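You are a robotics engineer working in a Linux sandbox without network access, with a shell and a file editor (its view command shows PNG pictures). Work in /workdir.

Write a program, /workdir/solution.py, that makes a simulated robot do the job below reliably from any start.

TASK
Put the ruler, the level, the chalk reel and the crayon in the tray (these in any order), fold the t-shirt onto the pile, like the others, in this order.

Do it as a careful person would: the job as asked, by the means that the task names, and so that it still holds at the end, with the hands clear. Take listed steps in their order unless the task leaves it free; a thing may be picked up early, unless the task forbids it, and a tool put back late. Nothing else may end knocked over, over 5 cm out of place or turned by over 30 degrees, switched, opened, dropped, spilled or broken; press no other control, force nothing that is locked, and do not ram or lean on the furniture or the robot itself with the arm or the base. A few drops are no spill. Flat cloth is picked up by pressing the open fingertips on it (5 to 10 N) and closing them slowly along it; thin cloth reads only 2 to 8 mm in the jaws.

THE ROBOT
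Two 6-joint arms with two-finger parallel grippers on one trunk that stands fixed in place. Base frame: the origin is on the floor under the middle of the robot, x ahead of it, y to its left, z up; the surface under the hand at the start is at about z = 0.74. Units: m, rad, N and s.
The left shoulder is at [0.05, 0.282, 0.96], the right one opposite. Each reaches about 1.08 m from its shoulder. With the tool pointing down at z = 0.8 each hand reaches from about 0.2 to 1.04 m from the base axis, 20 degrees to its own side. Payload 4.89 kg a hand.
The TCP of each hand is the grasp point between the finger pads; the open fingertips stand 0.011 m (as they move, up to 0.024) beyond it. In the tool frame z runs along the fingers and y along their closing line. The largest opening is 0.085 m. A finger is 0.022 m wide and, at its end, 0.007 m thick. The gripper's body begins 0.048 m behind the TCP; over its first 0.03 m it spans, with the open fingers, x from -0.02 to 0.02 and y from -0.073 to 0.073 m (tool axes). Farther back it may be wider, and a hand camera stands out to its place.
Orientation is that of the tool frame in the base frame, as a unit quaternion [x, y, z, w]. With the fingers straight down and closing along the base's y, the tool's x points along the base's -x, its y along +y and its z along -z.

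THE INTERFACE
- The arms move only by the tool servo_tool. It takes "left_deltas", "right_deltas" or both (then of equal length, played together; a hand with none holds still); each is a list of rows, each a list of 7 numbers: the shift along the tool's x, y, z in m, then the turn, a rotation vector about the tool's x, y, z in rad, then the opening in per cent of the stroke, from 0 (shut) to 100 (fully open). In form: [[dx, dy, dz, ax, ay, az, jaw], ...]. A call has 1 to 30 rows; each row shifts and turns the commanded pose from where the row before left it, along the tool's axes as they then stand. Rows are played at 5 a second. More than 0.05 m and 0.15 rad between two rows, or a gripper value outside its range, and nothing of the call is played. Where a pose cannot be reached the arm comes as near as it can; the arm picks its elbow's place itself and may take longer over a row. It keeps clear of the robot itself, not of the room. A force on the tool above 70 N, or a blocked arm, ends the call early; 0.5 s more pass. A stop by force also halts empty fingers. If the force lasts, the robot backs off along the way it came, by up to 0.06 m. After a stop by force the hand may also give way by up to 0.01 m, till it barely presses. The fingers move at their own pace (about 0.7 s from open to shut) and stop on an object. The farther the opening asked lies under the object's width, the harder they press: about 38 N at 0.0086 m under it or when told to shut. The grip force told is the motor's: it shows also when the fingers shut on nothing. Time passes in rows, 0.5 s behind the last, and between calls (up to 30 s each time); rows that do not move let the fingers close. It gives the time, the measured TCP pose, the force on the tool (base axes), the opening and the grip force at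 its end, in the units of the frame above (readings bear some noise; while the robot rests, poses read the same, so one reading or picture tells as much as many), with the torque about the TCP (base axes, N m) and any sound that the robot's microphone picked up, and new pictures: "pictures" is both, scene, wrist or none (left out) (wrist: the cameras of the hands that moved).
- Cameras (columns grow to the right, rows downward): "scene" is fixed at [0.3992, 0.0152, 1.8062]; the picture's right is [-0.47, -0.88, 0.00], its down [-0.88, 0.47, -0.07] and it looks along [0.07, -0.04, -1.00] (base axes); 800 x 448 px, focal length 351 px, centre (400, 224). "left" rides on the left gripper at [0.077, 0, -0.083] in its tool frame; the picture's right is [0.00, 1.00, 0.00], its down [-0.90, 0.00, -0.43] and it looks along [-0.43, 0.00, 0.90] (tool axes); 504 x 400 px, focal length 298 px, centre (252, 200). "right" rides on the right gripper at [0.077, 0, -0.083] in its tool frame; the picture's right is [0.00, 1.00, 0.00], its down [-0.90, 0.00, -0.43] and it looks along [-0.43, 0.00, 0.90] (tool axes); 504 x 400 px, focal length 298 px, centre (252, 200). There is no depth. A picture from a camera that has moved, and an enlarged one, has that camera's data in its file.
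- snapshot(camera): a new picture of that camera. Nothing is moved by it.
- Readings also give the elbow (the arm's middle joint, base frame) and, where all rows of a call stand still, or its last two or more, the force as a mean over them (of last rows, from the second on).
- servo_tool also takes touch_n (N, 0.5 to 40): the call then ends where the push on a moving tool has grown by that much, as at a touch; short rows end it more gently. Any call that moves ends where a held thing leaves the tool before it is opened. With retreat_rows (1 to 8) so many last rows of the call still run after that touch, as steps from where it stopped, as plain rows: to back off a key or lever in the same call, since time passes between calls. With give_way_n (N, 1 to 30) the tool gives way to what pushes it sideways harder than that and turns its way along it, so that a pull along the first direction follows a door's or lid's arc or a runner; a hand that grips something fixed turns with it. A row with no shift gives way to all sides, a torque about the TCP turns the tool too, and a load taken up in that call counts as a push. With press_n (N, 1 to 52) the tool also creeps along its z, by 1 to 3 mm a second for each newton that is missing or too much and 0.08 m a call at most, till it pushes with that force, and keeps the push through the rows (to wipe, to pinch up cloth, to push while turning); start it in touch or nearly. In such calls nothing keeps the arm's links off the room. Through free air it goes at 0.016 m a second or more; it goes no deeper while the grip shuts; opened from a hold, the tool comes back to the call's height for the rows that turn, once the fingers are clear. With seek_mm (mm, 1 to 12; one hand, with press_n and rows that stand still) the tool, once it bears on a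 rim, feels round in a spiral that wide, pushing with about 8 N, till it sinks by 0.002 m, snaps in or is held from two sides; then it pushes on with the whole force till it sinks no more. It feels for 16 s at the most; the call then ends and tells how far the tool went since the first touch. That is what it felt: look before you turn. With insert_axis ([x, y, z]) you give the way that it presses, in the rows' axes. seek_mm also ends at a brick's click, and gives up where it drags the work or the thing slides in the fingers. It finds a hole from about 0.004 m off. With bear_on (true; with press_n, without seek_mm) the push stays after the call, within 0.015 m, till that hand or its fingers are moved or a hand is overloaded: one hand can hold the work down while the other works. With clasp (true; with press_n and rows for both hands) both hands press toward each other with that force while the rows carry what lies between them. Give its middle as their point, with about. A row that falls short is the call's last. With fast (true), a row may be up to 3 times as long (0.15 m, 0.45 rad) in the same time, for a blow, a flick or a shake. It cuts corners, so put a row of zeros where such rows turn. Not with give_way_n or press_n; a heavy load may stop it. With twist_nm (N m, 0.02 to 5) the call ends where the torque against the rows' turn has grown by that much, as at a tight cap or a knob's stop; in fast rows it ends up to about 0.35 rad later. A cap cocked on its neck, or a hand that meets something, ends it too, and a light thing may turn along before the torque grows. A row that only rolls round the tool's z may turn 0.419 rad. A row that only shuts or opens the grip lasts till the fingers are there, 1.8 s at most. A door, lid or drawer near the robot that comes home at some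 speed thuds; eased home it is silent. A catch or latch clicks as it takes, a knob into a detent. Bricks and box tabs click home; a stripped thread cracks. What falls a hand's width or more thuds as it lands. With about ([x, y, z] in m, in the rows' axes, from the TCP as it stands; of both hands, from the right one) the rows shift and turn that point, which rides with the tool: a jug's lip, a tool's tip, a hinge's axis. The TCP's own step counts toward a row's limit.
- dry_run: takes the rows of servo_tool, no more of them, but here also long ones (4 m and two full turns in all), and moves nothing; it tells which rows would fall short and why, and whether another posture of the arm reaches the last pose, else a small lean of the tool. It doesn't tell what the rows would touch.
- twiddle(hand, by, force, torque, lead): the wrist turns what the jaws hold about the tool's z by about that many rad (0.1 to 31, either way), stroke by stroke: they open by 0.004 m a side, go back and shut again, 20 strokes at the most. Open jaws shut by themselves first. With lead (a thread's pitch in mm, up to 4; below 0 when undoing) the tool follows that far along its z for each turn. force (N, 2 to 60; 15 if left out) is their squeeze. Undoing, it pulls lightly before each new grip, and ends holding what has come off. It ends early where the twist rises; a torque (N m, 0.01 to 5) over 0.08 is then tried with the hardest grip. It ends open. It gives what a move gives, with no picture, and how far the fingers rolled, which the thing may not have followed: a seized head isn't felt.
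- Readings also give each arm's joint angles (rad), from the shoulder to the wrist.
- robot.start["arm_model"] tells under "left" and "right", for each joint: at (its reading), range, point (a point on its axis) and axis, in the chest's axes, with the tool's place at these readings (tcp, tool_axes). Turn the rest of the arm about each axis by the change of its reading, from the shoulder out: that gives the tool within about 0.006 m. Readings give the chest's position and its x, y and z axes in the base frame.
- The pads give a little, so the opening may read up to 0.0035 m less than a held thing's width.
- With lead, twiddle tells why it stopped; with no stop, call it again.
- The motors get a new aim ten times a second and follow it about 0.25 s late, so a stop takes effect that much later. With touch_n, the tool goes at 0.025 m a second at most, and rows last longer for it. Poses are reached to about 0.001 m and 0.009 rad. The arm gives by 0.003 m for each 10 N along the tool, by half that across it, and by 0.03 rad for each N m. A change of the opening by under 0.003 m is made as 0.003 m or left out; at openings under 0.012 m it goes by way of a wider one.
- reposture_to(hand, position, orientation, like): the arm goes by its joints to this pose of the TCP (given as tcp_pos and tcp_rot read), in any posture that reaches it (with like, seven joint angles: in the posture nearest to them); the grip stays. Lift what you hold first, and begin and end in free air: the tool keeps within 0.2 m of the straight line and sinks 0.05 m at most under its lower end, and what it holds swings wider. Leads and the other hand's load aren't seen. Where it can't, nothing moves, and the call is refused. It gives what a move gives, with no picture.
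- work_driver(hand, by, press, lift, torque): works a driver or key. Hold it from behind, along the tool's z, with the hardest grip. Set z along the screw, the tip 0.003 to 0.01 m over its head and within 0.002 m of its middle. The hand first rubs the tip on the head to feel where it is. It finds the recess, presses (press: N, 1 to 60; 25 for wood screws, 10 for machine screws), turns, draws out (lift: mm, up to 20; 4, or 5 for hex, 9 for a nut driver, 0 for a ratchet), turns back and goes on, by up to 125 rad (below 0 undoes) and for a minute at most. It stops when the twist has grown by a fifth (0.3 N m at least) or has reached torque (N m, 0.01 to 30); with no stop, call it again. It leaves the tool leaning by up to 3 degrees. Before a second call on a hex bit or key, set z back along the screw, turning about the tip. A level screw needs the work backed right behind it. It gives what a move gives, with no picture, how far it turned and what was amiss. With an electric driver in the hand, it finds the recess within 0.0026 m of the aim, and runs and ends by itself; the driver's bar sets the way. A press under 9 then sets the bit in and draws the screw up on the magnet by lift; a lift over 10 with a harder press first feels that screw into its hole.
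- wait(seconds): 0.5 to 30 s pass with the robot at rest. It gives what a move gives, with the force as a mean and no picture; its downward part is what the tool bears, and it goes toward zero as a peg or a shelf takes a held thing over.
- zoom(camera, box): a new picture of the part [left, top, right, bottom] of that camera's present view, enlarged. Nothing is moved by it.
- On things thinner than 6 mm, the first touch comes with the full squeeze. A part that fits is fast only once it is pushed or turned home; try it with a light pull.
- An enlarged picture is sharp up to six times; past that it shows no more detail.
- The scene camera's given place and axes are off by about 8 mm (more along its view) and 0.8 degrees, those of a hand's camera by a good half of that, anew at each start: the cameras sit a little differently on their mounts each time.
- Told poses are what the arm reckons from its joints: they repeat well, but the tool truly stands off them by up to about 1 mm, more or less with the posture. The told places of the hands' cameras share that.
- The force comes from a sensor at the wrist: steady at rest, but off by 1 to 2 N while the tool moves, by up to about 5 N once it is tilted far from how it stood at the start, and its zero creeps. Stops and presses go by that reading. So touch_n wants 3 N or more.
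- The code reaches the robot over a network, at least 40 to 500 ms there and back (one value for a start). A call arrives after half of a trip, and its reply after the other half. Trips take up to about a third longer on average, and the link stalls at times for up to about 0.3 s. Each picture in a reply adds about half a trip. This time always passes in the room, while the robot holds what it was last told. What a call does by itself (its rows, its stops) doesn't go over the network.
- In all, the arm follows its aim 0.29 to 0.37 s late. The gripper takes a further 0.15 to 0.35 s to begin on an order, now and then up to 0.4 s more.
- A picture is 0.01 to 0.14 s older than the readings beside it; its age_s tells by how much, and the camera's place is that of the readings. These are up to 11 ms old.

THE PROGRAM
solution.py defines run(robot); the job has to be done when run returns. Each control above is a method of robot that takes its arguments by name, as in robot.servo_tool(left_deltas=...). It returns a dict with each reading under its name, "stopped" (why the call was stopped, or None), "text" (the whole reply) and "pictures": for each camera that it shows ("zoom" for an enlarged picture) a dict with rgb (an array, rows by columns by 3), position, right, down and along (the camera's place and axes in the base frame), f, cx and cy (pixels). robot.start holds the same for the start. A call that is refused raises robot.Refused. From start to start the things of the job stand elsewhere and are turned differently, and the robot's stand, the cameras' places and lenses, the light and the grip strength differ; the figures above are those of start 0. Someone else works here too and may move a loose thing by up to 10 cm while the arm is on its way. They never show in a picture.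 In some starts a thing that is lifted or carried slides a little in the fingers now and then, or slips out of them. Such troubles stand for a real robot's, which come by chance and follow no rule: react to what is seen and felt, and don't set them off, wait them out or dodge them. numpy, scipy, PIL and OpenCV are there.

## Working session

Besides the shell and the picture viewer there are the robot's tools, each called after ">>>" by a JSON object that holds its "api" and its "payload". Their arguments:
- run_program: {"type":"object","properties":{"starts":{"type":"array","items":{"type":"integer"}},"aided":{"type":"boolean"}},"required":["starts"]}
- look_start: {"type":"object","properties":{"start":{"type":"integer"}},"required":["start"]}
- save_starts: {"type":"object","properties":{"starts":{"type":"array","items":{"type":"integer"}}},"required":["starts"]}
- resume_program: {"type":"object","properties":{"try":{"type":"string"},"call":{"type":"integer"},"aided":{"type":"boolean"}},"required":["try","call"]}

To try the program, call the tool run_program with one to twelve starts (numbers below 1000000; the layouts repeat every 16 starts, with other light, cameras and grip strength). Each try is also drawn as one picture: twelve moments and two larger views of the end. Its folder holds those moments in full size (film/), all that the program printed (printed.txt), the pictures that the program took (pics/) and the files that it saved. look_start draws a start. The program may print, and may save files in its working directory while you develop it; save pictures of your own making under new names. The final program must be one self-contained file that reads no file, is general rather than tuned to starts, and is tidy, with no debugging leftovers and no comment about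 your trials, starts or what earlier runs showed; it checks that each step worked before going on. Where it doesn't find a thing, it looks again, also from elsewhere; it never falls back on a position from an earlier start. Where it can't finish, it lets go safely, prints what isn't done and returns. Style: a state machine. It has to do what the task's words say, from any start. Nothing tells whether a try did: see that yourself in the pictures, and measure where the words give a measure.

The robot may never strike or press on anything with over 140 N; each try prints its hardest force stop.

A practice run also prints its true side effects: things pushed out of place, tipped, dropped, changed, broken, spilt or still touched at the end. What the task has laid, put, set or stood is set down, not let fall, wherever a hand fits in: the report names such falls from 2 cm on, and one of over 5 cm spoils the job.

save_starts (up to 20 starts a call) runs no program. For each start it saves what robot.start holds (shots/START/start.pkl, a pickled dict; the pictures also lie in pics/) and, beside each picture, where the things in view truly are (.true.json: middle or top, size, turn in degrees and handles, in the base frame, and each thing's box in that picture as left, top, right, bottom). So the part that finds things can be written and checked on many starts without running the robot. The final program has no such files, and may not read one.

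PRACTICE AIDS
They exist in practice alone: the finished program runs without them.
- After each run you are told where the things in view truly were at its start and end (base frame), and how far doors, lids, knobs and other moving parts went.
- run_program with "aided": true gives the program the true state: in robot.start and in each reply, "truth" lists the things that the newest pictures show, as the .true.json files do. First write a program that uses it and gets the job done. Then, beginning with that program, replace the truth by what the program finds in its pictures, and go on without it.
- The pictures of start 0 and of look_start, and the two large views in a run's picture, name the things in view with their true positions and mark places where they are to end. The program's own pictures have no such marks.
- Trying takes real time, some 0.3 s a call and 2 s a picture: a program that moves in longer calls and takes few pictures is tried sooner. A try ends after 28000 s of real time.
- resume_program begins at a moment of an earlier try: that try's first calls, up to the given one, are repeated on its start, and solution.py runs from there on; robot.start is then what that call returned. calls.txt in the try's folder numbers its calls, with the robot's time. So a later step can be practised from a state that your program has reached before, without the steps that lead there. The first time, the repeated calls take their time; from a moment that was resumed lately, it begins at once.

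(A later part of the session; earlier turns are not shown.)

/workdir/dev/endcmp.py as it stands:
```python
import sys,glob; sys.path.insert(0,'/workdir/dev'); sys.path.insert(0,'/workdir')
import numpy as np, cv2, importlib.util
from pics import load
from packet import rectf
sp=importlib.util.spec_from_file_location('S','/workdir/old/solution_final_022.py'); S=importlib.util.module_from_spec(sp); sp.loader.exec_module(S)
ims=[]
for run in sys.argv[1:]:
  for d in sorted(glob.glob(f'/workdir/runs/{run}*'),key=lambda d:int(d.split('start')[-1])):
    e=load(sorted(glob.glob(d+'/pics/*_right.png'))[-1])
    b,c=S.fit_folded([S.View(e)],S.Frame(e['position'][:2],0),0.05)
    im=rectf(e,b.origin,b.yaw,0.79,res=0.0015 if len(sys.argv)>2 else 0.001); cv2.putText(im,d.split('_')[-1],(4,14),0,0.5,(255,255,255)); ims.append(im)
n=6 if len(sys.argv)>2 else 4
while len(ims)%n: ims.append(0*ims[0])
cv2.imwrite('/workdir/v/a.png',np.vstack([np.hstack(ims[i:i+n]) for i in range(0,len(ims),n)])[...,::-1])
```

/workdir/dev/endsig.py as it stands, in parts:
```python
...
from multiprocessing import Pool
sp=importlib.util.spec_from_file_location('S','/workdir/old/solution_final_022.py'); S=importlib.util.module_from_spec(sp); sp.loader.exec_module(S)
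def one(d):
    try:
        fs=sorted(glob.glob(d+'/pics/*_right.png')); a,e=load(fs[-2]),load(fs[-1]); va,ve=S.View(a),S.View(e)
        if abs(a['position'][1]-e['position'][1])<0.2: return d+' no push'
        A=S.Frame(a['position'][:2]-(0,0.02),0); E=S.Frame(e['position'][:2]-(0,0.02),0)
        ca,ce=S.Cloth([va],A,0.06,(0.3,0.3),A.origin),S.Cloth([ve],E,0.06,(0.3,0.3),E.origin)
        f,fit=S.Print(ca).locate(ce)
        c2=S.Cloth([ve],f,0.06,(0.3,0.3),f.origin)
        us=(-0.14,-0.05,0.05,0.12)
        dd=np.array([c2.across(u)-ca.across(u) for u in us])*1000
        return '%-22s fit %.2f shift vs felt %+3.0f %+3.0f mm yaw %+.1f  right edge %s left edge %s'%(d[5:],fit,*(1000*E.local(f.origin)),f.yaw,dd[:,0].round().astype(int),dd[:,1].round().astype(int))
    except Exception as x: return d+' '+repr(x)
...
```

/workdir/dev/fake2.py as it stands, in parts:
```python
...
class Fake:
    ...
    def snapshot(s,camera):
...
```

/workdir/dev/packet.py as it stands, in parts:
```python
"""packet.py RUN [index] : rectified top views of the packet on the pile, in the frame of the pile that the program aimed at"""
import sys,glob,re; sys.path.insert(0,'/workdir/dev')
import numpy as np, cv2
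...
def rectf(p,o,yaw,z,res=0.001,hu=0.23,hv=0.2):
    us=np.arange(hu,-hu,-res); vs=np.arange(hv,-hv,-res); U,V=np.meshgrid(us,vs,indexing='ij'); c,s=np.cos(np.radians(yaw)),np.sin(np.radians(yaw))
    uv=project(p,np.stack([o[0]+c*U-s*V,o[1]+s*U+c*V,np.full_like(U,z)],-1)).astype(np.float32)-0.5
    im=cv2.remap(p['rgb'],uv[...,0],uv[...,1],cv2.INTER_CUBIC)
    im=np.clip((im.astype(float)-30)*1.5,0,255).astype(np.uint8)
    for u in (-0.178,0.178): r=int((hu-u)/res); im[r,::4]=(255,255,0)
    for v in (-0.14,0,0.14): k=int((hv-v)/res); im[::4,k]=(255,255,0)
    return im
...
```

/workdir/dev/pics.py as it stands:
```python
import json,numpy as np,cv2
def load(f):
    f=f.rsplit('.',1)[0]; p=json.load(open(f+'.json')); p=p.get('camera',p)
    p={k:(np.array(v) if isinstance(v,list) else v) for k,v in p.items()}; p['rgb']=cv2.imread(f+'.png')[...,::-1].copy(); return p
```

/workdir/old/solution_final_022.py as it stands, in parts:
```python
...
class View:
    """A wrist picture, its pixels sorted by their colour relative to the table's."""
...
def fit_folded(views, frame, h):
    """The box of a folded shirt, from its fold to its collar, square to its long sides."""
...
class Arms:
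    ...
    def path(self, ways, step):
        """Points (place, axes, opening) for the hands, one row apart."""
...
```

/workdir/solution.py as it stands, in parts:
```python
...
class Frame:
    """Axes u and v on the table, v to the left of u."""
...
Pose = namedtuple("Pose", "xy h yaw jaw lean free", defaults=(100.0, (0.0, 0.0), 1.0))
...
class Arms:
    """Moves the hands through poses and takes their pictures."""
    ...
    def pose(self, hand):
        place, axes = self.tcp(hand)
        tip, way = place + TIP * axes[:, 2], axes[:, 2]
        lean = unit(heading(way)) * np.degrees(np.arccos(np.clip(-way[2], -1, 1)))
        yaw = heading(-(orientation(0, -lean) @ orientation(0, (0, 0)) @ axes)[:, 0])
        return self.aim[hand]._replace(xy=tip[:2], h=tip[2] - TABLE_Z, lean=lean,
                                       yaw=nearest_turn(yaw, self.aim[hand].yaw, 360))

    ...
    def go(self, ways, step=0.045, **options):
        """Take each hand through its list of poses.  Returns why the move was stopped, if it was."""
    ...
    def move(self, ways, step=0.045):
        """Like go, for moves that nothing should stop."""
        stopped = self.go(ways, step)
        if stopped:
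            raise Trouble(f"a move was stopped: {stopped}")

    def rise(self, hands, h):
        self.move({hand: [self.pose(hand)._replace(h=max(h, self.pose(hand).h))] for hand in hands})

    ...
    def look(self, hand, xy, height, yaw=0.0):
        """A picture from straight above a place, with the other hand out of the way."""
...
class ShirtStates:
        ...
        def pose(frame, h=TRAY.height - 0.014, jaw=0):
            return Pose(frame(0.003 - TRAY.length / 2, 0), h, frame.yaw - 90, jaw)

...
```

```bash
cd /workdir && for d in runs/017_start107 runs/021_start26; do python3 - $d <<'E'
import json,glob,sys
for f in sorted(glob.glob(sys.argv[1]+'/pics/*t.json'))[-7:]: print(f[-14:],json.load(open(f))['position'])
E
done; diff <(sed 's/#dev.*//' old/src_021/f_shirt.py) <(sed 's/#dev.*//' src/f_shirt.py) | head -80; python3 dev/endcmp.py 013_start1 013_start2[1-3] 013_start26 013_start3 017
```

```text
175_right.json [0.3882, -0.248, 1.3194]
/177_left.json [0.8566, 0.1944, 1.1501]
/189_left.json [0.5358, 0.1007, 1.1592]
191_right.json [0.3865, -0.2483, 1.3186]
200_right.json [0.3852, -0.7971, 1.3203]
203_right.json [0.3987, -0.4355, 0.8839]
207_right.json [0.3771, -1.222, 0.8917]
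165_right.json [0.3819, -0.2059, 1.3198]
/167_left.json [0.8691, 0.3025, 1.1575]
/180_left.json [0.5255, 0.2193, 1.1603]
182_right.json [0.3804, -0.2049, 1.3192]
191_right.json [0.3926, -0.6957, 1.3207]
193_right.json [0.3958, -0.3323, 0.8847]
198_right.json [0.3798, -1.1206, 0.8843]
42c42
<         arms.move({hand: [pose._replace(h=pose.h + 0.08, jaw=jaw), pose._replace(jaw=jaw)] for hand, pose in poses.items()})
---
>         arms.move({hand: [pose._replace(h=pose.h + up, jaw=jaw) for up in (0.08, 0)] for hand, pose in poses.items()})
52c52,53
<         self.arms.move({hand: [self.arms.pose(hand)._replace(h=self.arms.pose(hand).h + 0.08)] for hand in HANDS}, 0.03)
---
>         poses = {hand: self.arms.pose(hand) for hand in HANDS}
>         self.arms.move({hand: [pose._replace(h=pose.h + 0.08)] for hand, pose in poses.items()}, 0.03)
78c79
<         raise Trouble("the tray is not to be seen")
---
>         raise NotSeen("the tray is not to be seen")
109c110
<         raise Trouble("the pile is not to be seen")
---
>         raise NotSeen("the pile is not to be seen")
150c151
<             raise Trouble("the shirt no longer lies flat")
---
>             raise NotSeen("the shirt no longer lies flat")
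167c168
<         raise Trouble("the pile is not to be seen")
---
>         raise NotSeen("the pile is not to be seen")
178,180c179,181
<         self.tray, self.tray_away = self.tools.tray, True
<         self.slide_tray([Frame((self.tray.origin[0], bare.origin[1]), 0),
<                          Frame((min(fold + 0.45, far - TRAY.length) + TRAY.length / 2, bare.origin[1]), 0)], 0.02)
---
>         self.tray, self.tray_away = self.tray or self.tools.tray, True
>         aside = min(fold + 0.45, far - TRAY.length) + TRAY.length / 2
>         self.slide_tray([Frame((x, bare.origin[1]), 0) for x in (self.tray.origin[0], aside)], 0.02)
203c204,205
<         if self.carry(0.03, [line(place, 0.40, 0.37), line(place, 0.32, 0.27)], [line(place, 0.06, 0.03), line(place, 0, 0.01)]):
---
>         if self.carry(0.03, [line(place, 0.40, 0.37), line(place, 0.32, 0.27)],
>                       [line(place, 0.06, 0.03), line(place, 0, 0.01)]):
216c218
<             raise Trouble("the shirt does not lie smooth and square after its first fold")
---
>             raise NotSeen("the shirt does not lie smooth and square after its first fold")
239c241
<             far, ridge = self.lower_half - 0.038 - 0.012 * failed, edge - (0 if on_pile else 0.011 * failed)
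---
>             far, ridge = self.lower_half - 0.038 - 0.012 * failed, edge - (0 if on_pile else 0.015 * failed)
262c264,265
<         return fit > self.GOOD_FIT and abs(off).max() < 0.025 and abs(chest.yaw - pile.yaw) < 7 and pile.holds(cloth.points, 0.03)
---
>         return (fit > self.GOOD_FIT and abs(off).max() < 0.025 and abs(chest.yaw - pile.yaw) < 7
>                 and pile.holds(cloth.points, 0.03))
287a291,300
> def advance(state, arms):
>     """Run a state and return the next.  If it does not see what it needs, it looks again from elsewhere."""
>     for arms.sidestep in (0.0, 0.0), (0.03, -0.06), (-0.04, 0.06):
>         try:
>             return state()
>         except NotSeen as trouble:
>             missing = trouble
>     raise missing
> 
> 
296c309
<                 state = state()
---
>                 state = advance(state, arms)
298c311
<     except (Trouble, robot.Refused) as trouble:
---
>     except Exception as trouble:  # whatever it is, the hands have to let go
300c313,314
<         arms.release()
---
>         with suppress(Trouble):
>             arms.release()
```

View /workdir/v/a.png

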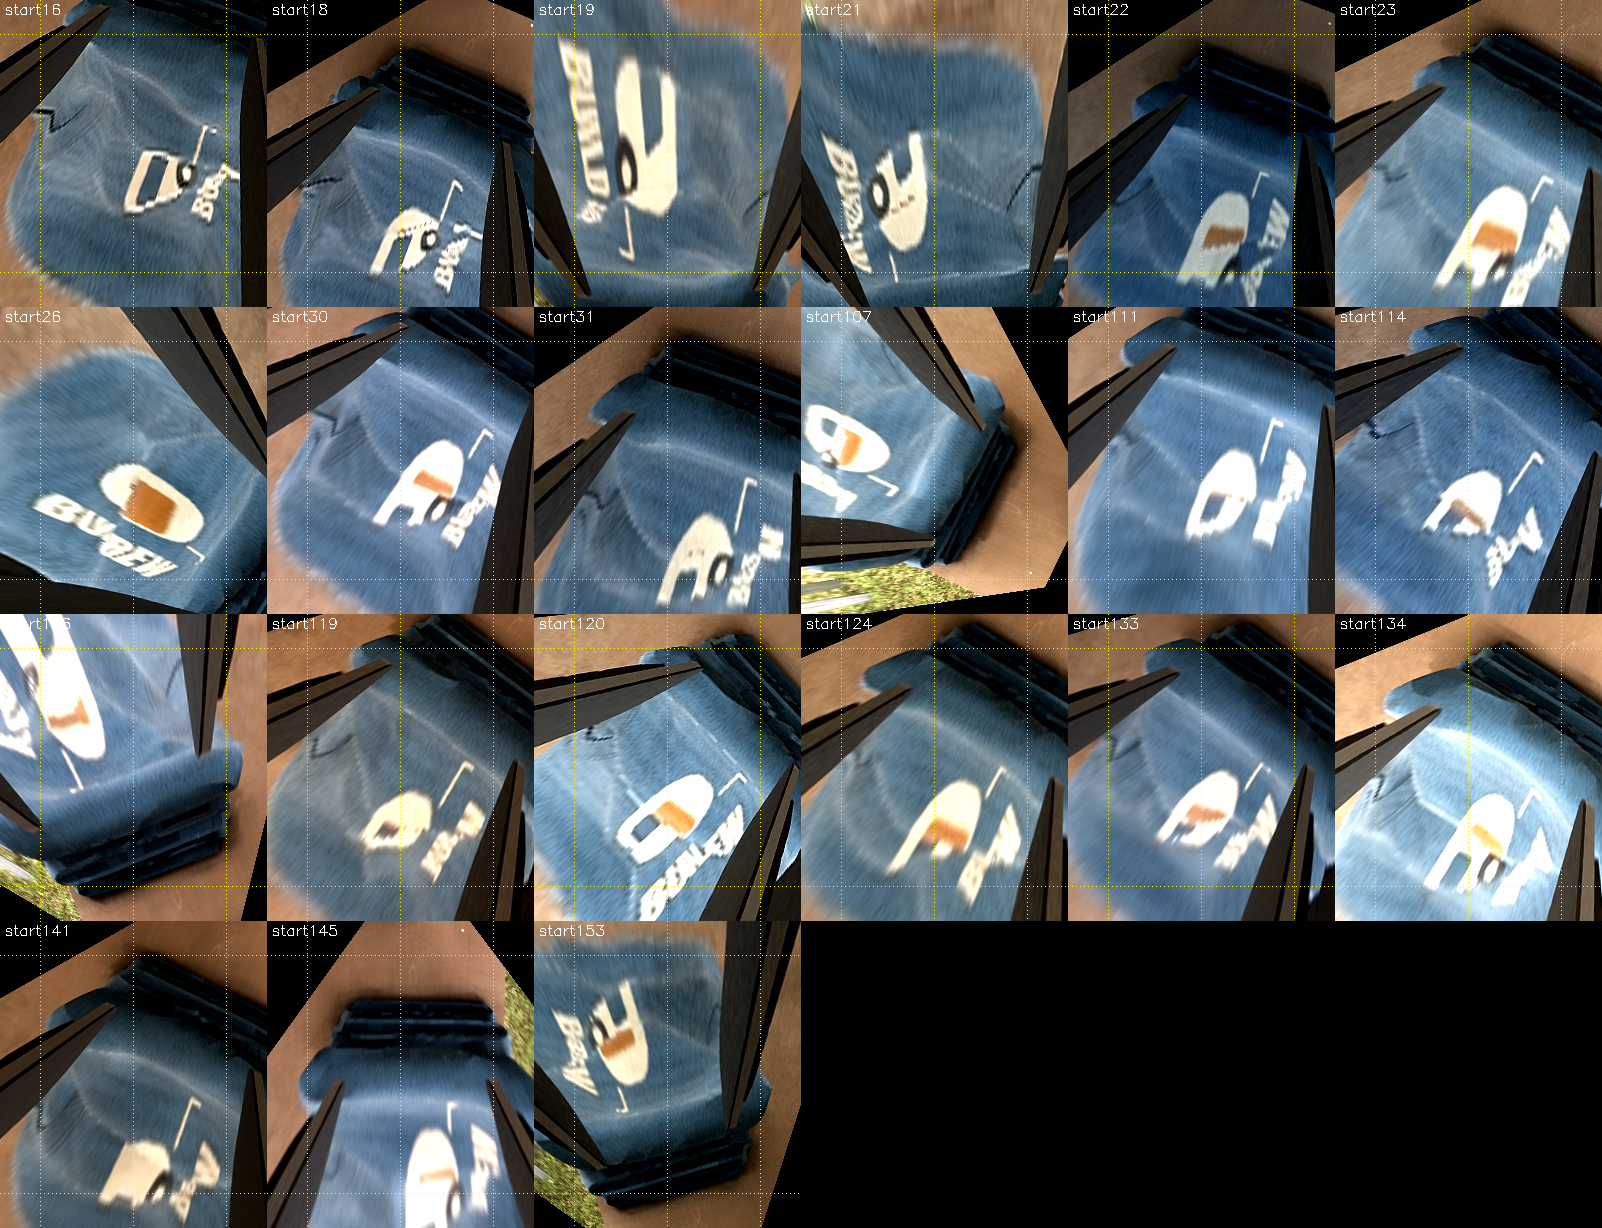

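```bash
cd /workdir && sed -i "s|fs=sorted(glob.glob(d+'/pics/\*_right.png')); a,e=load(fs\[-2\]),load(fs\[-1\])|P=[p for p in map(load,sorted(glob.glob(d+'/pics/*_right.png'))[-6:]) if p['position'][2]>1.3]; a,e=P[-2:]|" dev/endsig.py && python3 dev/endsig.py 012 013 017 018 019 020 021 | grep -v "no push"
```

```text
runs/012_start0 ValueError('not enough values to unpack (expected 2, got 1)')
runs/012_start1 ValueError('not enough values to unpack (expected 2, got 1)')
runs/012_start11 ValueError('not enough values to unpack (expected 2, got 1)')
runs/012_start12 ValueError('not enough values to unpack (expected 2, got 1)')
runs/012_start13 ValueError('not enough values to unpack (expected 2, got 1)')
runs/012_start14 ValueError('not enough values to unpack (expected 2, got 1)')
runs/012_start15 ValueError('not enough values to unpack (expected 2, got 1)')
runs/012_start2 ValueError('not enough values to unpack (expected 2, got 1)')
runs/012_start4 ValueError('not enough values to unpack (expected 2, got 1)')
runs/012_start7 ValueError('not enough values to unpack (expected 2, got 1)')
runs/012_start8 ValueError('not enough values to unpack (expected 2, got 1)')
runs/012_start9 ValueError('not enough values to unpack (expected 2, got 1)')
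013_start16            fit 1.00 shift vs felt  +2  -6 mm yaw +0.0  right edge [ 2  0 -2 -4] left edge [ 0 -4 -2 -4]
013_start18            fit 0.99 shift vs felt  -8  -6 mm yaw -2.5  right edge [ 0  2  0 -4] left edge [ 0 -4 -4  2]
013_start19            fit 0.99 shift vs felt  -4  -6 mm yaw -1.5  right edge [0 2 4 4] left edge [ 0 -4 -4  0]
013_start21            fit 0.99 shift vs felt  +0  -6 mm yaw +0.0  right edge [ 0  2  0 -4] left edge [-2 -4 -4 -4]
013_start22            fit 0.99 shift vs felt  -6  -8 mm yaw -3.0  right edge [0 2 2 0] left edge [ 0 -4 -2  0]
013_start23            fit 1.00 shift vs felt  -2  -2 mm yaw +0.0  right edge [ 2  0 -2 -2] left edge [ 0 -2 -2 -4]
runs/013_start24 ValueError('not enough values to unpack (expected 2, got 1)')
013_start26            fit 0.99 shift vs felt -12  -5 mm yaw -4.0  right edge [2 0 0 0] left edge [ 0 -2 -4 -2]
runs/013_start27 ValueError('not enough values to unpack (expected 2, got 1)')
runs/013_start29 ValueError('not enough values to unpack (expected 2, got 0)')
013_start30            fit 0.99 shift vs felt  -2  -6 mm yaw -2.0  right edge [-2 -2  0  0] left edge [-2 -2 -2  0]
013_start31            fit 0.99 shift vs felt  -2  -4 mm yaw -1.5  right edge [0 0 4 0] left edge [ 0 -4 -2  2]
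017_start107           fit 0.99 shift vs felt  +2 -12 mm yaw -2.0  right edge [-2  0  4  2] left edge [ 0  0 -2  0]
017_start111           fit 0.99 shift vs felt  -9  -7 mm yaw -4.5  right edge [-2  0  2  2] left edge [ 0 -2 -2  0]
017_start114           fit 0.99 shift vs felt  -9  -7 mm yaw -4.0  right edge [-2  2  2  0] left edge [-2  0  0  2]
017_start116           fit 0.99 shift vs felt -14  -3 mm yaw -5.0  right edge [0 2 2 4] left edge [-2 -6 -8 -6]
017_start119           fit 0.99 shift vs felt  -2  -4 mm yaw +0.0  right edge [ 2  0  0 -4] left edge [ 2 -2 -4 -2]
017_start120           fit 0.99 shift vs felt  +2  -8 mm yaw -2.0  right edge [2 0 2 2] left edge [ 0 -2 -2  2]
017_start124           fit 0.99 shift vs felt  -4  -8 mm yaw -2.5  right edge [2 0 2 0] left edge [ 0 -6  0  2]
017_start133           fit 0.99 shift vs felt  -2  -6 mm yaw +0.0  right edge [ 2  0 -2 -4] left edge [ 2 -2 -4 -4]
017_start134           fit 0.99 shift vs felt  -2  -8 mm yaw -1.0  right edge [ 2  0 -2 -2] left edge [ 0 -4 -4 -2]
017_start141           fit 0.99 shift vs felt  -2  -2 mm yaw +0.0  right edge [ 2  0  0 -2] left edge [ 0 -4 -4 -4]
017_start145           fit 0.99 shift vs felt  -2  -6 mm yaw +0.0  right edge [ 2  2  0 -2] left edge [ 0 -2 -6 -2]
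017_start153           fit 0.99 shift vs felt  -8  -5 mm yaw -4.0  right edge [-2  0  4  2] left edge [-2  0 -2  2]
018_start19            fit 1.00 shift vs felt  +2  -4 mm yaw +0.0  right edge [ 2  0  0 -4] left edge [ 0 -4 -6 -4]
runs/018_start21 ValueError('not enough values to unpack (expected 2, got 1)')
018_start22            fit 0.99 shift vs felt  -6  -8 mm yaw -3.5  right edge [0 0 2 0] left edge [0 0 0 2]
019_start18            fit 0.99 shift vs felt  -6  -8 mm yaw -3.5  right edge [2 0 0 0] left edge [-2 -4 -2  0]
019_start22            fit 0.99 shift vs felt  -8  +6 mm yaw +0.0  right edge [-2  0  2  2] left edge [-6 -2 80 76]
019_start26            fit 0.99 shift vs felt  -9  -7 mm yaw -4.0  right edge [0 2 2 0] left edge [ 0 -2 -2  0]
019_start30            fit 0.99 shift vs felt  +0  -8 mm yaw +0.0  right edge [ 0  2  0 -4] left edge [ 0 -2 -4 -4]
020_start19            fit 0.99 shift vs felt  -6  -4 mm yaw -2.5  right edge [ 0 -2  0  0] left edge [ 0 -4 -4 -2]
020_start24            fit 0.99 shift vs felt  -6  -6 mm yaw -2.0  right edge [2 0 0 2] left edge [-2 -4  0  0]
020_start27            fit 0.99 shift vs felt  -4  -8 mm yaw -2.0  right edge [0 2 2 2] left edge [ 0 -2 -2  0]
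021_start18            fit 0.99 shift vs felt -10  -3 mm yaw -3.0  right edge [2 2 0 0] left edge [-2 -4 -4  0]
021_start26            fit 1.00 shift vs felt  -9  -9 mm yaw -3.5  right edge [0 0 2 2] left edge [0 0 2 4]
021_start29            fit 0.99 shift vs felt  -5 -12 mm yaw -2.5  right edge [16  4  6  4] left edge [6 6 6 6]
```

```bash
cd /workdir && cat > dev/wipe.py <<'E'

def run(robot):
    arms = Arms(robot)
    arms.aim[RIGHT] = Pose((0, 0), 0, -90)
    arms.aim[LEFT] = Pose((0, 0), 0, -90)
    pile = Frame((0.389, -0.669), 0.7)

    def tell(tag):
        arms.look(RIGHT, pile(0, 0.02), 0.58, -90)
        T = robot.snapshot(camera="right")["truth"]
        for t in T:
            if t["name"] == "blue t-shirt":
                y = -0.669
                print(tag, "rel y: centre %.3f neck %.3f" % (t["centre"][1] - y, t["neck"][1] - y),
                      "own", [round(c[1] - y, 3) for c in t["own_corners"]], "corners", sorted(round(c[1] - y, 3) for c in t["corners"]), t["top_z"])
    FIX(robot, arms, pile, tell)
E
cat > dev/p0.py <<'E'
def FIX(robot, arms, pile, tell):
    for u, v, d in (-0.07, -0.08, 0.035), (0.03, -0.095, 0.015):
        at = Pose(pile(u, v), 0.07, -90)
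        arms.move({RIGHT: [at._replace(h=0.14), at]})
        print(arms.go({RIGHT: [at._replace(h=0.025)]}, 0.004, touch_n=3), arms.pose(RIGHT).h, arms.reading["right_force"])
        arms.go({RIGHT: [arms.pose(RIGHT)._replace(xy=pile(u, v - d))]}, 0.008); print(arms.pose(RIGHT).h, arms.reading["right_force"])
        arms.rise([RIGHT], 0.14)
        tell("wiped")
E
cat old/solution_final_022.py dev/wipe.py dev/p0.py > solution.py
```

```text
(no output)
```

>>> {"api": "resume_program", "payload": {"try": "027_start7772", "call": 149, "aided": true}}

```text
start 7772: the program ran to its end; ended at 361 s after 14 calls; force stops 0; side effects: none; picture: runs/035_start7772/film.png
truly, at the start (base frame, m): ruler middle [0.265, 0.253, 0.748], turned 83.0 degrees; tray top [0.535, 0.246, 0.744], turned 76.0 degrees; level middle [0.36, 0.356, 0.749], turned 93.0 degrees; chalk reel middle [0.346, 0.25, 0.755], turned -171.0 degrees; crayon middle [0.306, 0.151, 0.748], turned -13.0 degrees; blue t-shirt middle [0.585, -0.219, 0.742], its own corners (two of the hem, then the upper outer ends) [[0.205, 0.01, 0.742], [0.231, -0.487, 0.742], [0.786, -0.571, 0.741], [0.748, 0.152, 0.742]], the middle of its top edge [0.898, -0.203, 0.742], 100% lying open; tray middle [0.535, 0.246, 0.76], turned -104.0 degrees
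truly, at the end (base frame, m): ruler middle [0.568, 0.239, 0.752], turned 74.0 degrees; tray top [0.538, 0.246, 0.744], turned 76.0 degrees; level middle [0.525, 0.229, 0.753], turned 78.0 degrees; chalk reel middle [0.492, 0.28, 0.759], turned 76.0 degrees; crayon middle [0.607, 0.231, 0.752], turned -104.0 degrees; blue t-shirt middle [0.371, -0.66, 0.791], its own corners (two of the hem, then the upper outer ends) [[0.518, -0.619, 0.781], [0.499, -0.696, 0.784], [0.434, -0.636, 0.8], [0.419, -0.706, 0.78]], the middle of its top edge [0.551, -0.676, 0.781], 28% lying open; tray middle [0.538, 0.246, 0.76], turned -104.0 degrees
stopped in row 11 (right hand): the force on the tool changed by as much as was asked; the commanded pose now lies on the row's line, as far along as the tool got 0.036900096028808616 [-0.2, -0.4, 1.8]
0.03690004801445235 [-0.7, 1.0, 1.0]
wiped rel y: centre 0.011 neck -0.003 own [0.05, -0.027, 0.037, -0.037] corners [-0.131, -0.104, 0.136, 0.143] 0.818
stopped in row 12 (right hand): the force on the tool changed by as much as was asked; the commanded pose now lies on the row's line, as far along as the tool got 0.036000431515839315 [-1.0, 0.7, 1.9]
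0.03590004801445246 [-0.9, 2.5, 1.9]
wiped rel y: centre 0.009 neck -0.007 own [0.05, -0.027, 0.033, -0.037] corners [-0.14, -0.104, 0.133, 0.147] 0.82
```

```bash
cd /workdir && cat > dev/seq.py <<'E'
"""seq.py RUNDIR n : the last n overhead pictures of the right hand, rectified"""
import sys,glob; sys.path.insert(0,'/workdir/dev')
import numpy as np, cv2, importlib.util
from pics import load
from packet import rectf
sp=importlib.util.spec_from_file_location('S','/workdir/old/solution_final_022.py'); S=importlib.util.module_from_spec(sp); sp.loader.exec_module(S)
rows=[]; n=int(sys.argv[1])
for d in sys.argv[2:]:
    ims=[]; last=None
    for f in sorted(glob.glob(d+'/pics/*_right.png')):
        e=load(f); k=int(f.split('/')[-1][:3]); dup=last==k-1; last=k
        if e['position'][2]<1.3 or dup: continue
        ims.append((f,e))
    out=[]
    for f,e in ims[-n:]:
        b,c=S.fit_folded([S.View(e)],S.Frame(e['position'][:2],0),0.05)
        im=rectf(e,b.origin,b.yaw,0.79,res=0.001 if len(sys.argv)<6 else 0.0015); cv2.putText(im,d.split('_')[-1]+' '+f.split('/')[-1][:3],(4,14),0,0.5,(255,255,255)); out.append(im)
    rows.append(np.hstack(out+[0*out[0]]*(n-len(out))))
if len(rows)>3:
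    rows+= [0*rows[0]]*(len(rows)%2); rows=[np.hstack(rows[i:i+2]) for i in range(0,len(rows),2)]
cv2.imwrite('/workdir/v/a.png',np.vstack(rows)[...,::-1])
E
python3 dev/seq.py 3 $(ls -d runs/* | tail -1)
```

```text
(no output)
```

View /workdir/v/a.png

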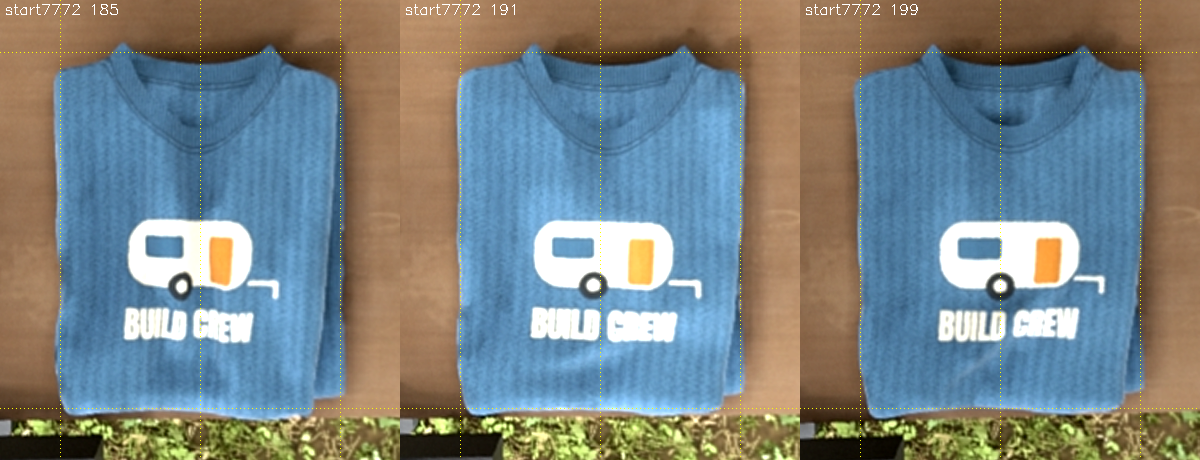

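```bash
cd /workdir && sed -i 's/for u, v, d in .*/for u, v, d in (-0.125, -0.08, 0.04), (0.0, -0.08, 0.02):/' dev/p0.py && cat old/solution_final_022.py dev/wipe.py dev/p0.py > solution.py
```

```text
(no output)
```

>>> {"api": "resume_program", "payload": {"try": "027_start7772", "call": 149, "aided": true}}

```text
start 7772: the program ran to its end; ended at 361 s after 14 calls; force stops 0; side effects: none; picture: runs/036_start7772/film.png
truly, at the start (base frame, m): ruler middle [0.265, 0.253, 0.748], turned 83.0 degrees; tray top [0.535, 0.246, 0.744], turned 76.0 degrees; level middle [0.36, 0.356, 0.749], turned 93.0 degrees; chalk reel middle [0.346, 0.25, 0.755], turned -171.0 degrees; crayon middle [0.306, 0.151, 0.748], turned -13.0 degrees; blue t-shirt middle [0.585, -0.219, 0.742], its own corners (two of the hem, then the upper outer ends) [[0.205, 0.01, 0.742], [0.231, -0.487, 0.742], [0.786, -0.571, 0.741], [0.748, 0.152, 0.742]], the middle of its top edge [0.898, -0.203, 0.742], 100% lying open; tray middle [0.535, 0.246, 0.76], turned -104.0 degrees
truly, at the end (base frame, m): ruler middle [0.568, 0.239, 0.752], turned 74.0 degrees; tray top [0.538, 0.246, 0.744], turned 76.0 degrees; level middle [0.525, 0.229, 0.753], turned 78.0 degrees; chalk reel middle [0.492, 0.28, 0.759], turned 76.0 degrees; crayon middle [0.607, 0.231, 0.752], turned -104.0 degrees; blue t-shirt middle [0.37, -0.662, 0.791], its own corners (two of the hem, then the upper outer ends) [[0.518, -0.62, 0.781], [0.503, -0.702, 0.79], [0.433, -0.64, 0.8], [0.419, -0.706, 0.78]], the middle of its top edge [0.55, -0.681, 0.781], 28% lying open; tray middle [0.538, 0.246, 0.76], turned -104.0 degrees
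stopped in row 11 (right hand): the force on the tool changed by as much as was asked; the commanded pose now lies on the row's line, as far along as the tool got 0.03740009602861649 [-0.5, -0.4, 2.3]
0.03720004801435628 [-0.6, 1.0, 0.4]
wiped rel y: centre 0.011 neck 0.000 own [0.051, -0.027, 0.037, -0.037] corners [-0.129, -0.115, 0.133, 0.145] 0.818
stopped in row 11 (right hand): the force on the tool changed by as much as was asked; the commanded pose now lies on the row's line, as far along as the tool got 0.037100096028616525 [-0.3, 0.9, 2.2]
0.037000480136358815 [-0.4, 2.0, 1.5]
wiped rel y: centre 0.007 neck -0.012 own [0.049, -0.033, 0.029, -0.037] corners [-0.14, -0.116, 0.129, 0.144] 0.821
```

```bash
cd /workdir && python3 dev/seq.py 3 $(ls -d runs/* | tail -1); grep -n "" src/f_shirt.py | sed -n '1,135p;255,325p'; cat dev/build.py; cat dev/devhead.py; cat dev/v_left.py | head -60
```

```text
1:class ShirtStates:
2:    """The states that fold the shirt onto the pile.
3:
4:    The shirt is folded in half on the table.  Then both its sides are folded under in one hold, as
5:    it is laid on the pile.  That takes two hands, and the left arm cannot reach the pile, so the
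6:    tray is slid out of the way and the pile is slid nearer.  Both are slid back at the end.
7:    """
8:
9:    PILE_H, FOLDED_H = 0.04, 0.02
10:    BEND = 0.008        # the cloth that the bend of a side's fold takes up
11:    DRIFT = 0.027       # by which the cloth that is laid follows the hands
12:    GAP = 0.025         # between the pile and the half-folded shirt
13:    LEFTMOST = 0.24     # the y up to which the half-folded shirt's middle suits both arms
14:    PINCH_FORCE = 10
15:    GOOD_FIT = 0.7
16:    MOST_TRIES = 3
17:
18:    def __init__(self, arms, tools):
19:        self.arms, self.tools = arms, tools
20:        self.shirt = self.print = self.place = self.chest = None
21:        self.tray = self.pile = self.pile_home = self.pile_print = None
22:        self.collar = self.fold = self.lower_half = self.sleeve_y = self.twist = 0.0
23:        self.pile_h = self.PILE_H
24:        self.tries = {"half": 0, "sides": 0}
25:        self.folded = self.tray_away = self.pile_away = False
26:
27:    def undone(self):
28:        return (["the t-shirt is not folded neatly on the pile"] * (not self.folded)
29:                + ["the tray is not back in its place"] * self.tray_away
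30:                + ["the pile is not back in its place"] * self.pile_away)
31:
32:    def count_try(self, step):
33:        self.tries[step] += 1
34:        if self.tries[step] > self.MOST_TRIES:
35:            raise Trouble("the shirt could not be folded")
36:
37:    # ---- handling cloth
38:
39:    def pinch(self, poses, jaw, least_left, least_right):
40:        """Pinch up the cloth at a pose for each hand.  Tells whether each holds at least so much."""
41:        arms = self.arms
42:        arms.move({hand: [pose._replace(h=pose.h + up, jaw=jaw) for up in (0.08, 0)] for hand, pose in poses.items()})
43:        arms.grip(poses, *[jaw] * 5, press_n=self.PINCH_FORCE)
44:        arms.grip(poses, *np.linspace(jaw, 16, 4)[1:], 0, 0, press_n=self.PINCH_FORCE)
45:        if least_left < arms.opening(LEFT) < 0.02 and least_right < arms.opening(RIGHT) < 0.02:
46:            return True
47:        self.let_go()
48:        return False
49:
50:    def let_go(self):
51:        self.arms.grip(HANDS, 28)
52:        poses = {hand: self.arms.pose(hand) for hand in HANDS}
53:        self.arms.move({hand: [pose._replace(h=pose.h + 0.08)] for hand, pose in poses.items()}, 0.03)
54:
55:    def carry(self, step, *legs, least=0.0006):
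56:        """Take the cloth through pairs of poses, leg by leg.  Should a hand lose it, it is set down."""
57:        for leg in legs:
58:            stopped = self.arms.go({hand: [line[hand] for line in leg] for hand in HANDS}, step)
59:            if stopped or min(map(self.arms.opening, HANDS)) < least:
60:                self.arms.release()
61:                return False
62:        return True
63:
64:    def look_at_pile(self, frame):
65:        return self.arms.look(RIGHT, frame(0, 0.02), 0.58, -90)
66:
67:    # ---- moving the tray and the pile
68:
69:    def see_tray(self):
70:        for height in (0.42, 0.52, 0.6):
71:            view = self.arms.look(LEFT, self.tray.origin, height, -90)
72:            whole = view.find(TRAY)
73:            box = whole or view.find(TRAY, whole=False)
74:            if box:
75:                self.tray = Frame(box.origin, nearest_turn(box.yaw, self.tray.yaw))
76:            if whole:
77:                log("tray", self.tray)  #dev
78:                return
79:        raise NotSeen("the tray is not to be seen")
80:
81:    def slide_tray(self, way, step):
82:        """Take the tray by its near wall and slide it through these frames."""
83:        def pose(frame, h=TRAY.height - 0.014, jaw=0):
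84:            return Pose(frame(0.003 - TRAY.length / 2, 0), h, frame.yaw - 90, jaw)
85:
86:        arms = self.arms
87:        for _ in range(4):
88:            self.see_tray()
89:            if np.linalg.norm(self.tray.origin - way[-1].origin) < 0.015 and abs(self.tray.yaw - way[-1].yaw) < 6:
90:                return
91:            arms.move({LEFT: [pose(self.tray, 0.12, 24), pose(self.tray, 0.06, 24)]})
92:            if not arms.go({LEFT: [pose(self.tray, jaw=24)]}, touch_n=5):
93:                arms.grip([LEFT], 0)
94:                arms.go({LEFT: [pose(frame) for frame in way]}, step)
95:                self.tray = Frame(arms.pose(LEFT).xy, arms.pose(LEFT).yaw + 90).moved(TRAY.length / 2, 0)
96:                arms.grip([LEFT], 24)
97:            arms.rise([LEFT], 0.12)
98:        raise Trouble("the tray could not be slid to its place")
99:
100:    def see_pile(self):
101:        """Find the pile again by the print on its top, and return the picture."""
102:        for shift in (0, 0.12, -0.12):
103:            guess = self.pile.moved(0, shift)
104:            view = self.look_at_pile(guess)
105:            frame, fit = self.pile_print.locate(Cloth([view], guess, self.pile_h, (0.3, 0.3), guess.origin))
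106:            log("pile now", frame, round(fit, 2), self.pile)  #dev
107:            if fit > self.GOOD_FIT:
108:                self.pile = Box(frame.origin, frame.yaw, self.pile.length, self.pile.width)
109:                return view
110:        raise NotSeen("the pile is not to be seen")
111:
112:    def slide_pile(self, goal):
113:        """Push the pile sideways to a frame, with the right hand's open fingers upright against its edge."""
114:        def pose(frame, v, h=-0.008):
115:            frame = frame.moved(0, 0, -self.twist)
116:            return Pose(frame(0, side * v), h, frame.yaw - 90)
117:
118:        arms, touching = self.arms, self.pile.width / 2 + 0.008
119:        view = self.see_pile()
120:        for _ in range(4):
121:            way = self.pile.local(goal.origin)[1]
122:            if abs(way) < 0.016:
123:                return view
124:            side, outline = -np.sign(way), Cloth([view], self.pile, 0.025, (0.3, 0.3), self.pile.origin)
125:            clear = 0.028 + max((side * outline.across(u)).max() for u in (-0.05, 0.05))
126:            arms.move({RIGHT: [pose(self.pile, clear, 0.13), pose(self.pile, clear, 0.06)]})
127:            pushed = not arms.go({RIGHT: [pose(self.pile, clear)]}, touch_n=6)
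128:            if pushed:
129:                arms.go({RIGHT: [pose(self.pile, touching + 0.005)]}, 0.008)
130:                arms.go({RIGHT: [pose(goal, touching)]}, 0.025)
131:                reached = Frame(arms.pose(RIGHT).xy, goal.yaw).moved(0, -side * touching)
132:                self.pile = Box(reached.origin, reached.yaw, self.pile.length, self.pile.width)
133:                arms.go({RIGHT: [pose(reached, touching + 0.025)]}, 0.025)
134:            arms.rise([RIGHT], 0.13)
135:            view = self.see_pile()
255:        return self.check_fold
256:
257:    def lies_neatly(self, view):
258:        """Whether the shirt lies smooth on the pile, with its collar in the middle and nothing sticking out."""
259:        pile = self.pile
260:        cloth = Cloth([view], pile, self.PILE_H + self.FOLDED_H / 2, (0.34, 0.34), pile.origin)
261:        chest, fit = self.print.locate(cloth)
262:        off = pile.local(chest(self.collar, 0)) - (pile.length / 2, 0)
263:        log("on pile", "collar off", off, "turn", round(chest.yaw - pile.yaw, 1), "fit", round(fit, 2), "extent", np.round(cloth.extent(), 3))  #dev
264:        return (fit > self.GOOD_FIT and abs(off).max() < 0.025 and abs(chest.yaw - pile.yaw) < 7
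265:                and pile.holds(cloth.points, 0.03))
266:
267:    def check_fold(self):
268:        """Lay the shirt anew if it is not neat, as long as the line to take it by lies over the pile."""
269:        view, top = self.look_at_pile(self.pile), self.PILE_H + self.FOLDED_H
270:        cloth = Cloth([view], self.pile, top, (0.3, 0.3), self.pile.origin)
271:        self.chest, fit = self.print.locate(cloth)
272:        within_reach = fit > self.GOOD_FIT and self.pile.local(self.chest(self.collar / 2, 0))[1] > -0.012
273:        if not self.lies_neatly(view) and within_reach and self.tries["sides"] < self.MOST_TRIES:
274:            return self.fold_sides
275:        self.pile_h, self.pile_print = top, Print(cloth)
276:        return self.return_tray
277:
278:    def return_tray(self):
279:        self.slide_tray([self.tools.tray], 0.004)
280:        self.tray_away = False
281:        return self.return_pile
282:
283:    def return_pile(self):
284:        view = self.slide_pile(self.pile_home)
285:        self.pile_away, self.folded = False, self.lies_neatly(view)
286:        for v, lean, yaw in ((0.27, -35, -90), (-0.27, 35, 90)):  #dev
287:            self.arms.move({RIGHT: [Pose(self.pile(0, v), 0.25, yaw, 100, (0, lean)), Pose(self.pile(0, v), 0.10, yaw, 100, (0, lean))]}); self.arms.view(RIGHT); self.arms.rise([RIGHT], 0.25)  #dev
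288:        return None
289:
290:
291:def advance(state, arms):
292:    """Run a state and return the next.  If it does not see what it needs, it looks again from elsewhere."""
293:    for arms.sidestep in (0.0, 0.0), (0.03, -0.06), (-0.04, 0.06):
294:        try:
295:            return state()
296:        except NotSeen as trouble:
297:            missing = trouble
298:    raise missing
299:
300:
301:def run(robot):
302:    arms = Arms(robot)
303:    tools = ToolStates(arms)
304:    shirt = ShirtStates(arms, tools)
305:    try:
306:        for state in (tools.find_tray, shirt.find_shirt):
307:            while state:
308:                log("==", state.__name__)  #dev
309:                state = advance(state, arms)
310:            if TOOLS_ONLY: return  #dev
311:    except Exception as trouble:  # whatever it is, the hands have to let go
312:        print("Stopped:", trouble)
313:        with suppress(Trouble):
314:            arms.release()
315:    undone = tools.undone() + shirt.undone()
316:    print("Not done: " + "; ".join(undone) if undone else "Done.")
import sys,glob
src=''.join(open(f).read() for f in sorted(glob.glob('/workdir/src/*.py')))
if len(sys.argv)>1 and sys.argv[1]=='final':
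    src=''.join(l for l in src.splitlines(True) if not l.rstrip().endswith('#dev'))
else:
    src+='\n\n'+open('/workdir/dev/devhead.py').read()+(open(sys.argv[1]).read() if len(sys.argv)>1 else '')
open('/workdir/solution.py','w').write(src)
import os, re, time
T0 = time.time(); NCALL = [0]; TOOLS_ONLY = False
def startno():
    m = re.search(r'start(\d+)', os.getcwd()); return int(m.group(1)) if m else int(os.environ.get('STARTNO', 0))
def fmt(x):
    if isinstance(x, Frame):
        return f"<{x.origin[0]:.3f},{x.origin[1]:.3f} {x.yaw:.1f}d" + (f" {x.length:.3f}x{x.width:.3f}>" if isinstance(x, Box) else ">")
    if isinstance(x, np.ndarray): return str(np.round(x, 4).tolist())
    if isinstance(x, list): return '[' + ' '.join(map(fmt, x)) + ']'
    return str(x)
def log(*a):
    with open('log.txt', 'a') as f: print(*map(fmt, a), file=f)
def log_call(arms, rows, options):
    r = arms.reading; NCALL[0] += 1
    log(f"   [{NCALL[0]} {time.time()-T0:.0f}s t={r['time']}] n={len(next(iter(rows.values())))}", options or '', r['stopped'] or '',
        *[f"{h[0]}:{np.round(arms.pose(h).xy,3).tolist()} h={arms.pose(h).h:.3f} ln={np.round(arms.pose(h).lean).astype(int).tolist()} F={r[h+'_force']} o={r[h+'_opening']} g={r[h+'_grip_force']}" for h in rows],
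        *[l for l in r['text'].split('\n') if 'sound' in l.lower()])
ShirtStates.SIDE=1; ShirtStates.LEFTMOST=0.20
```

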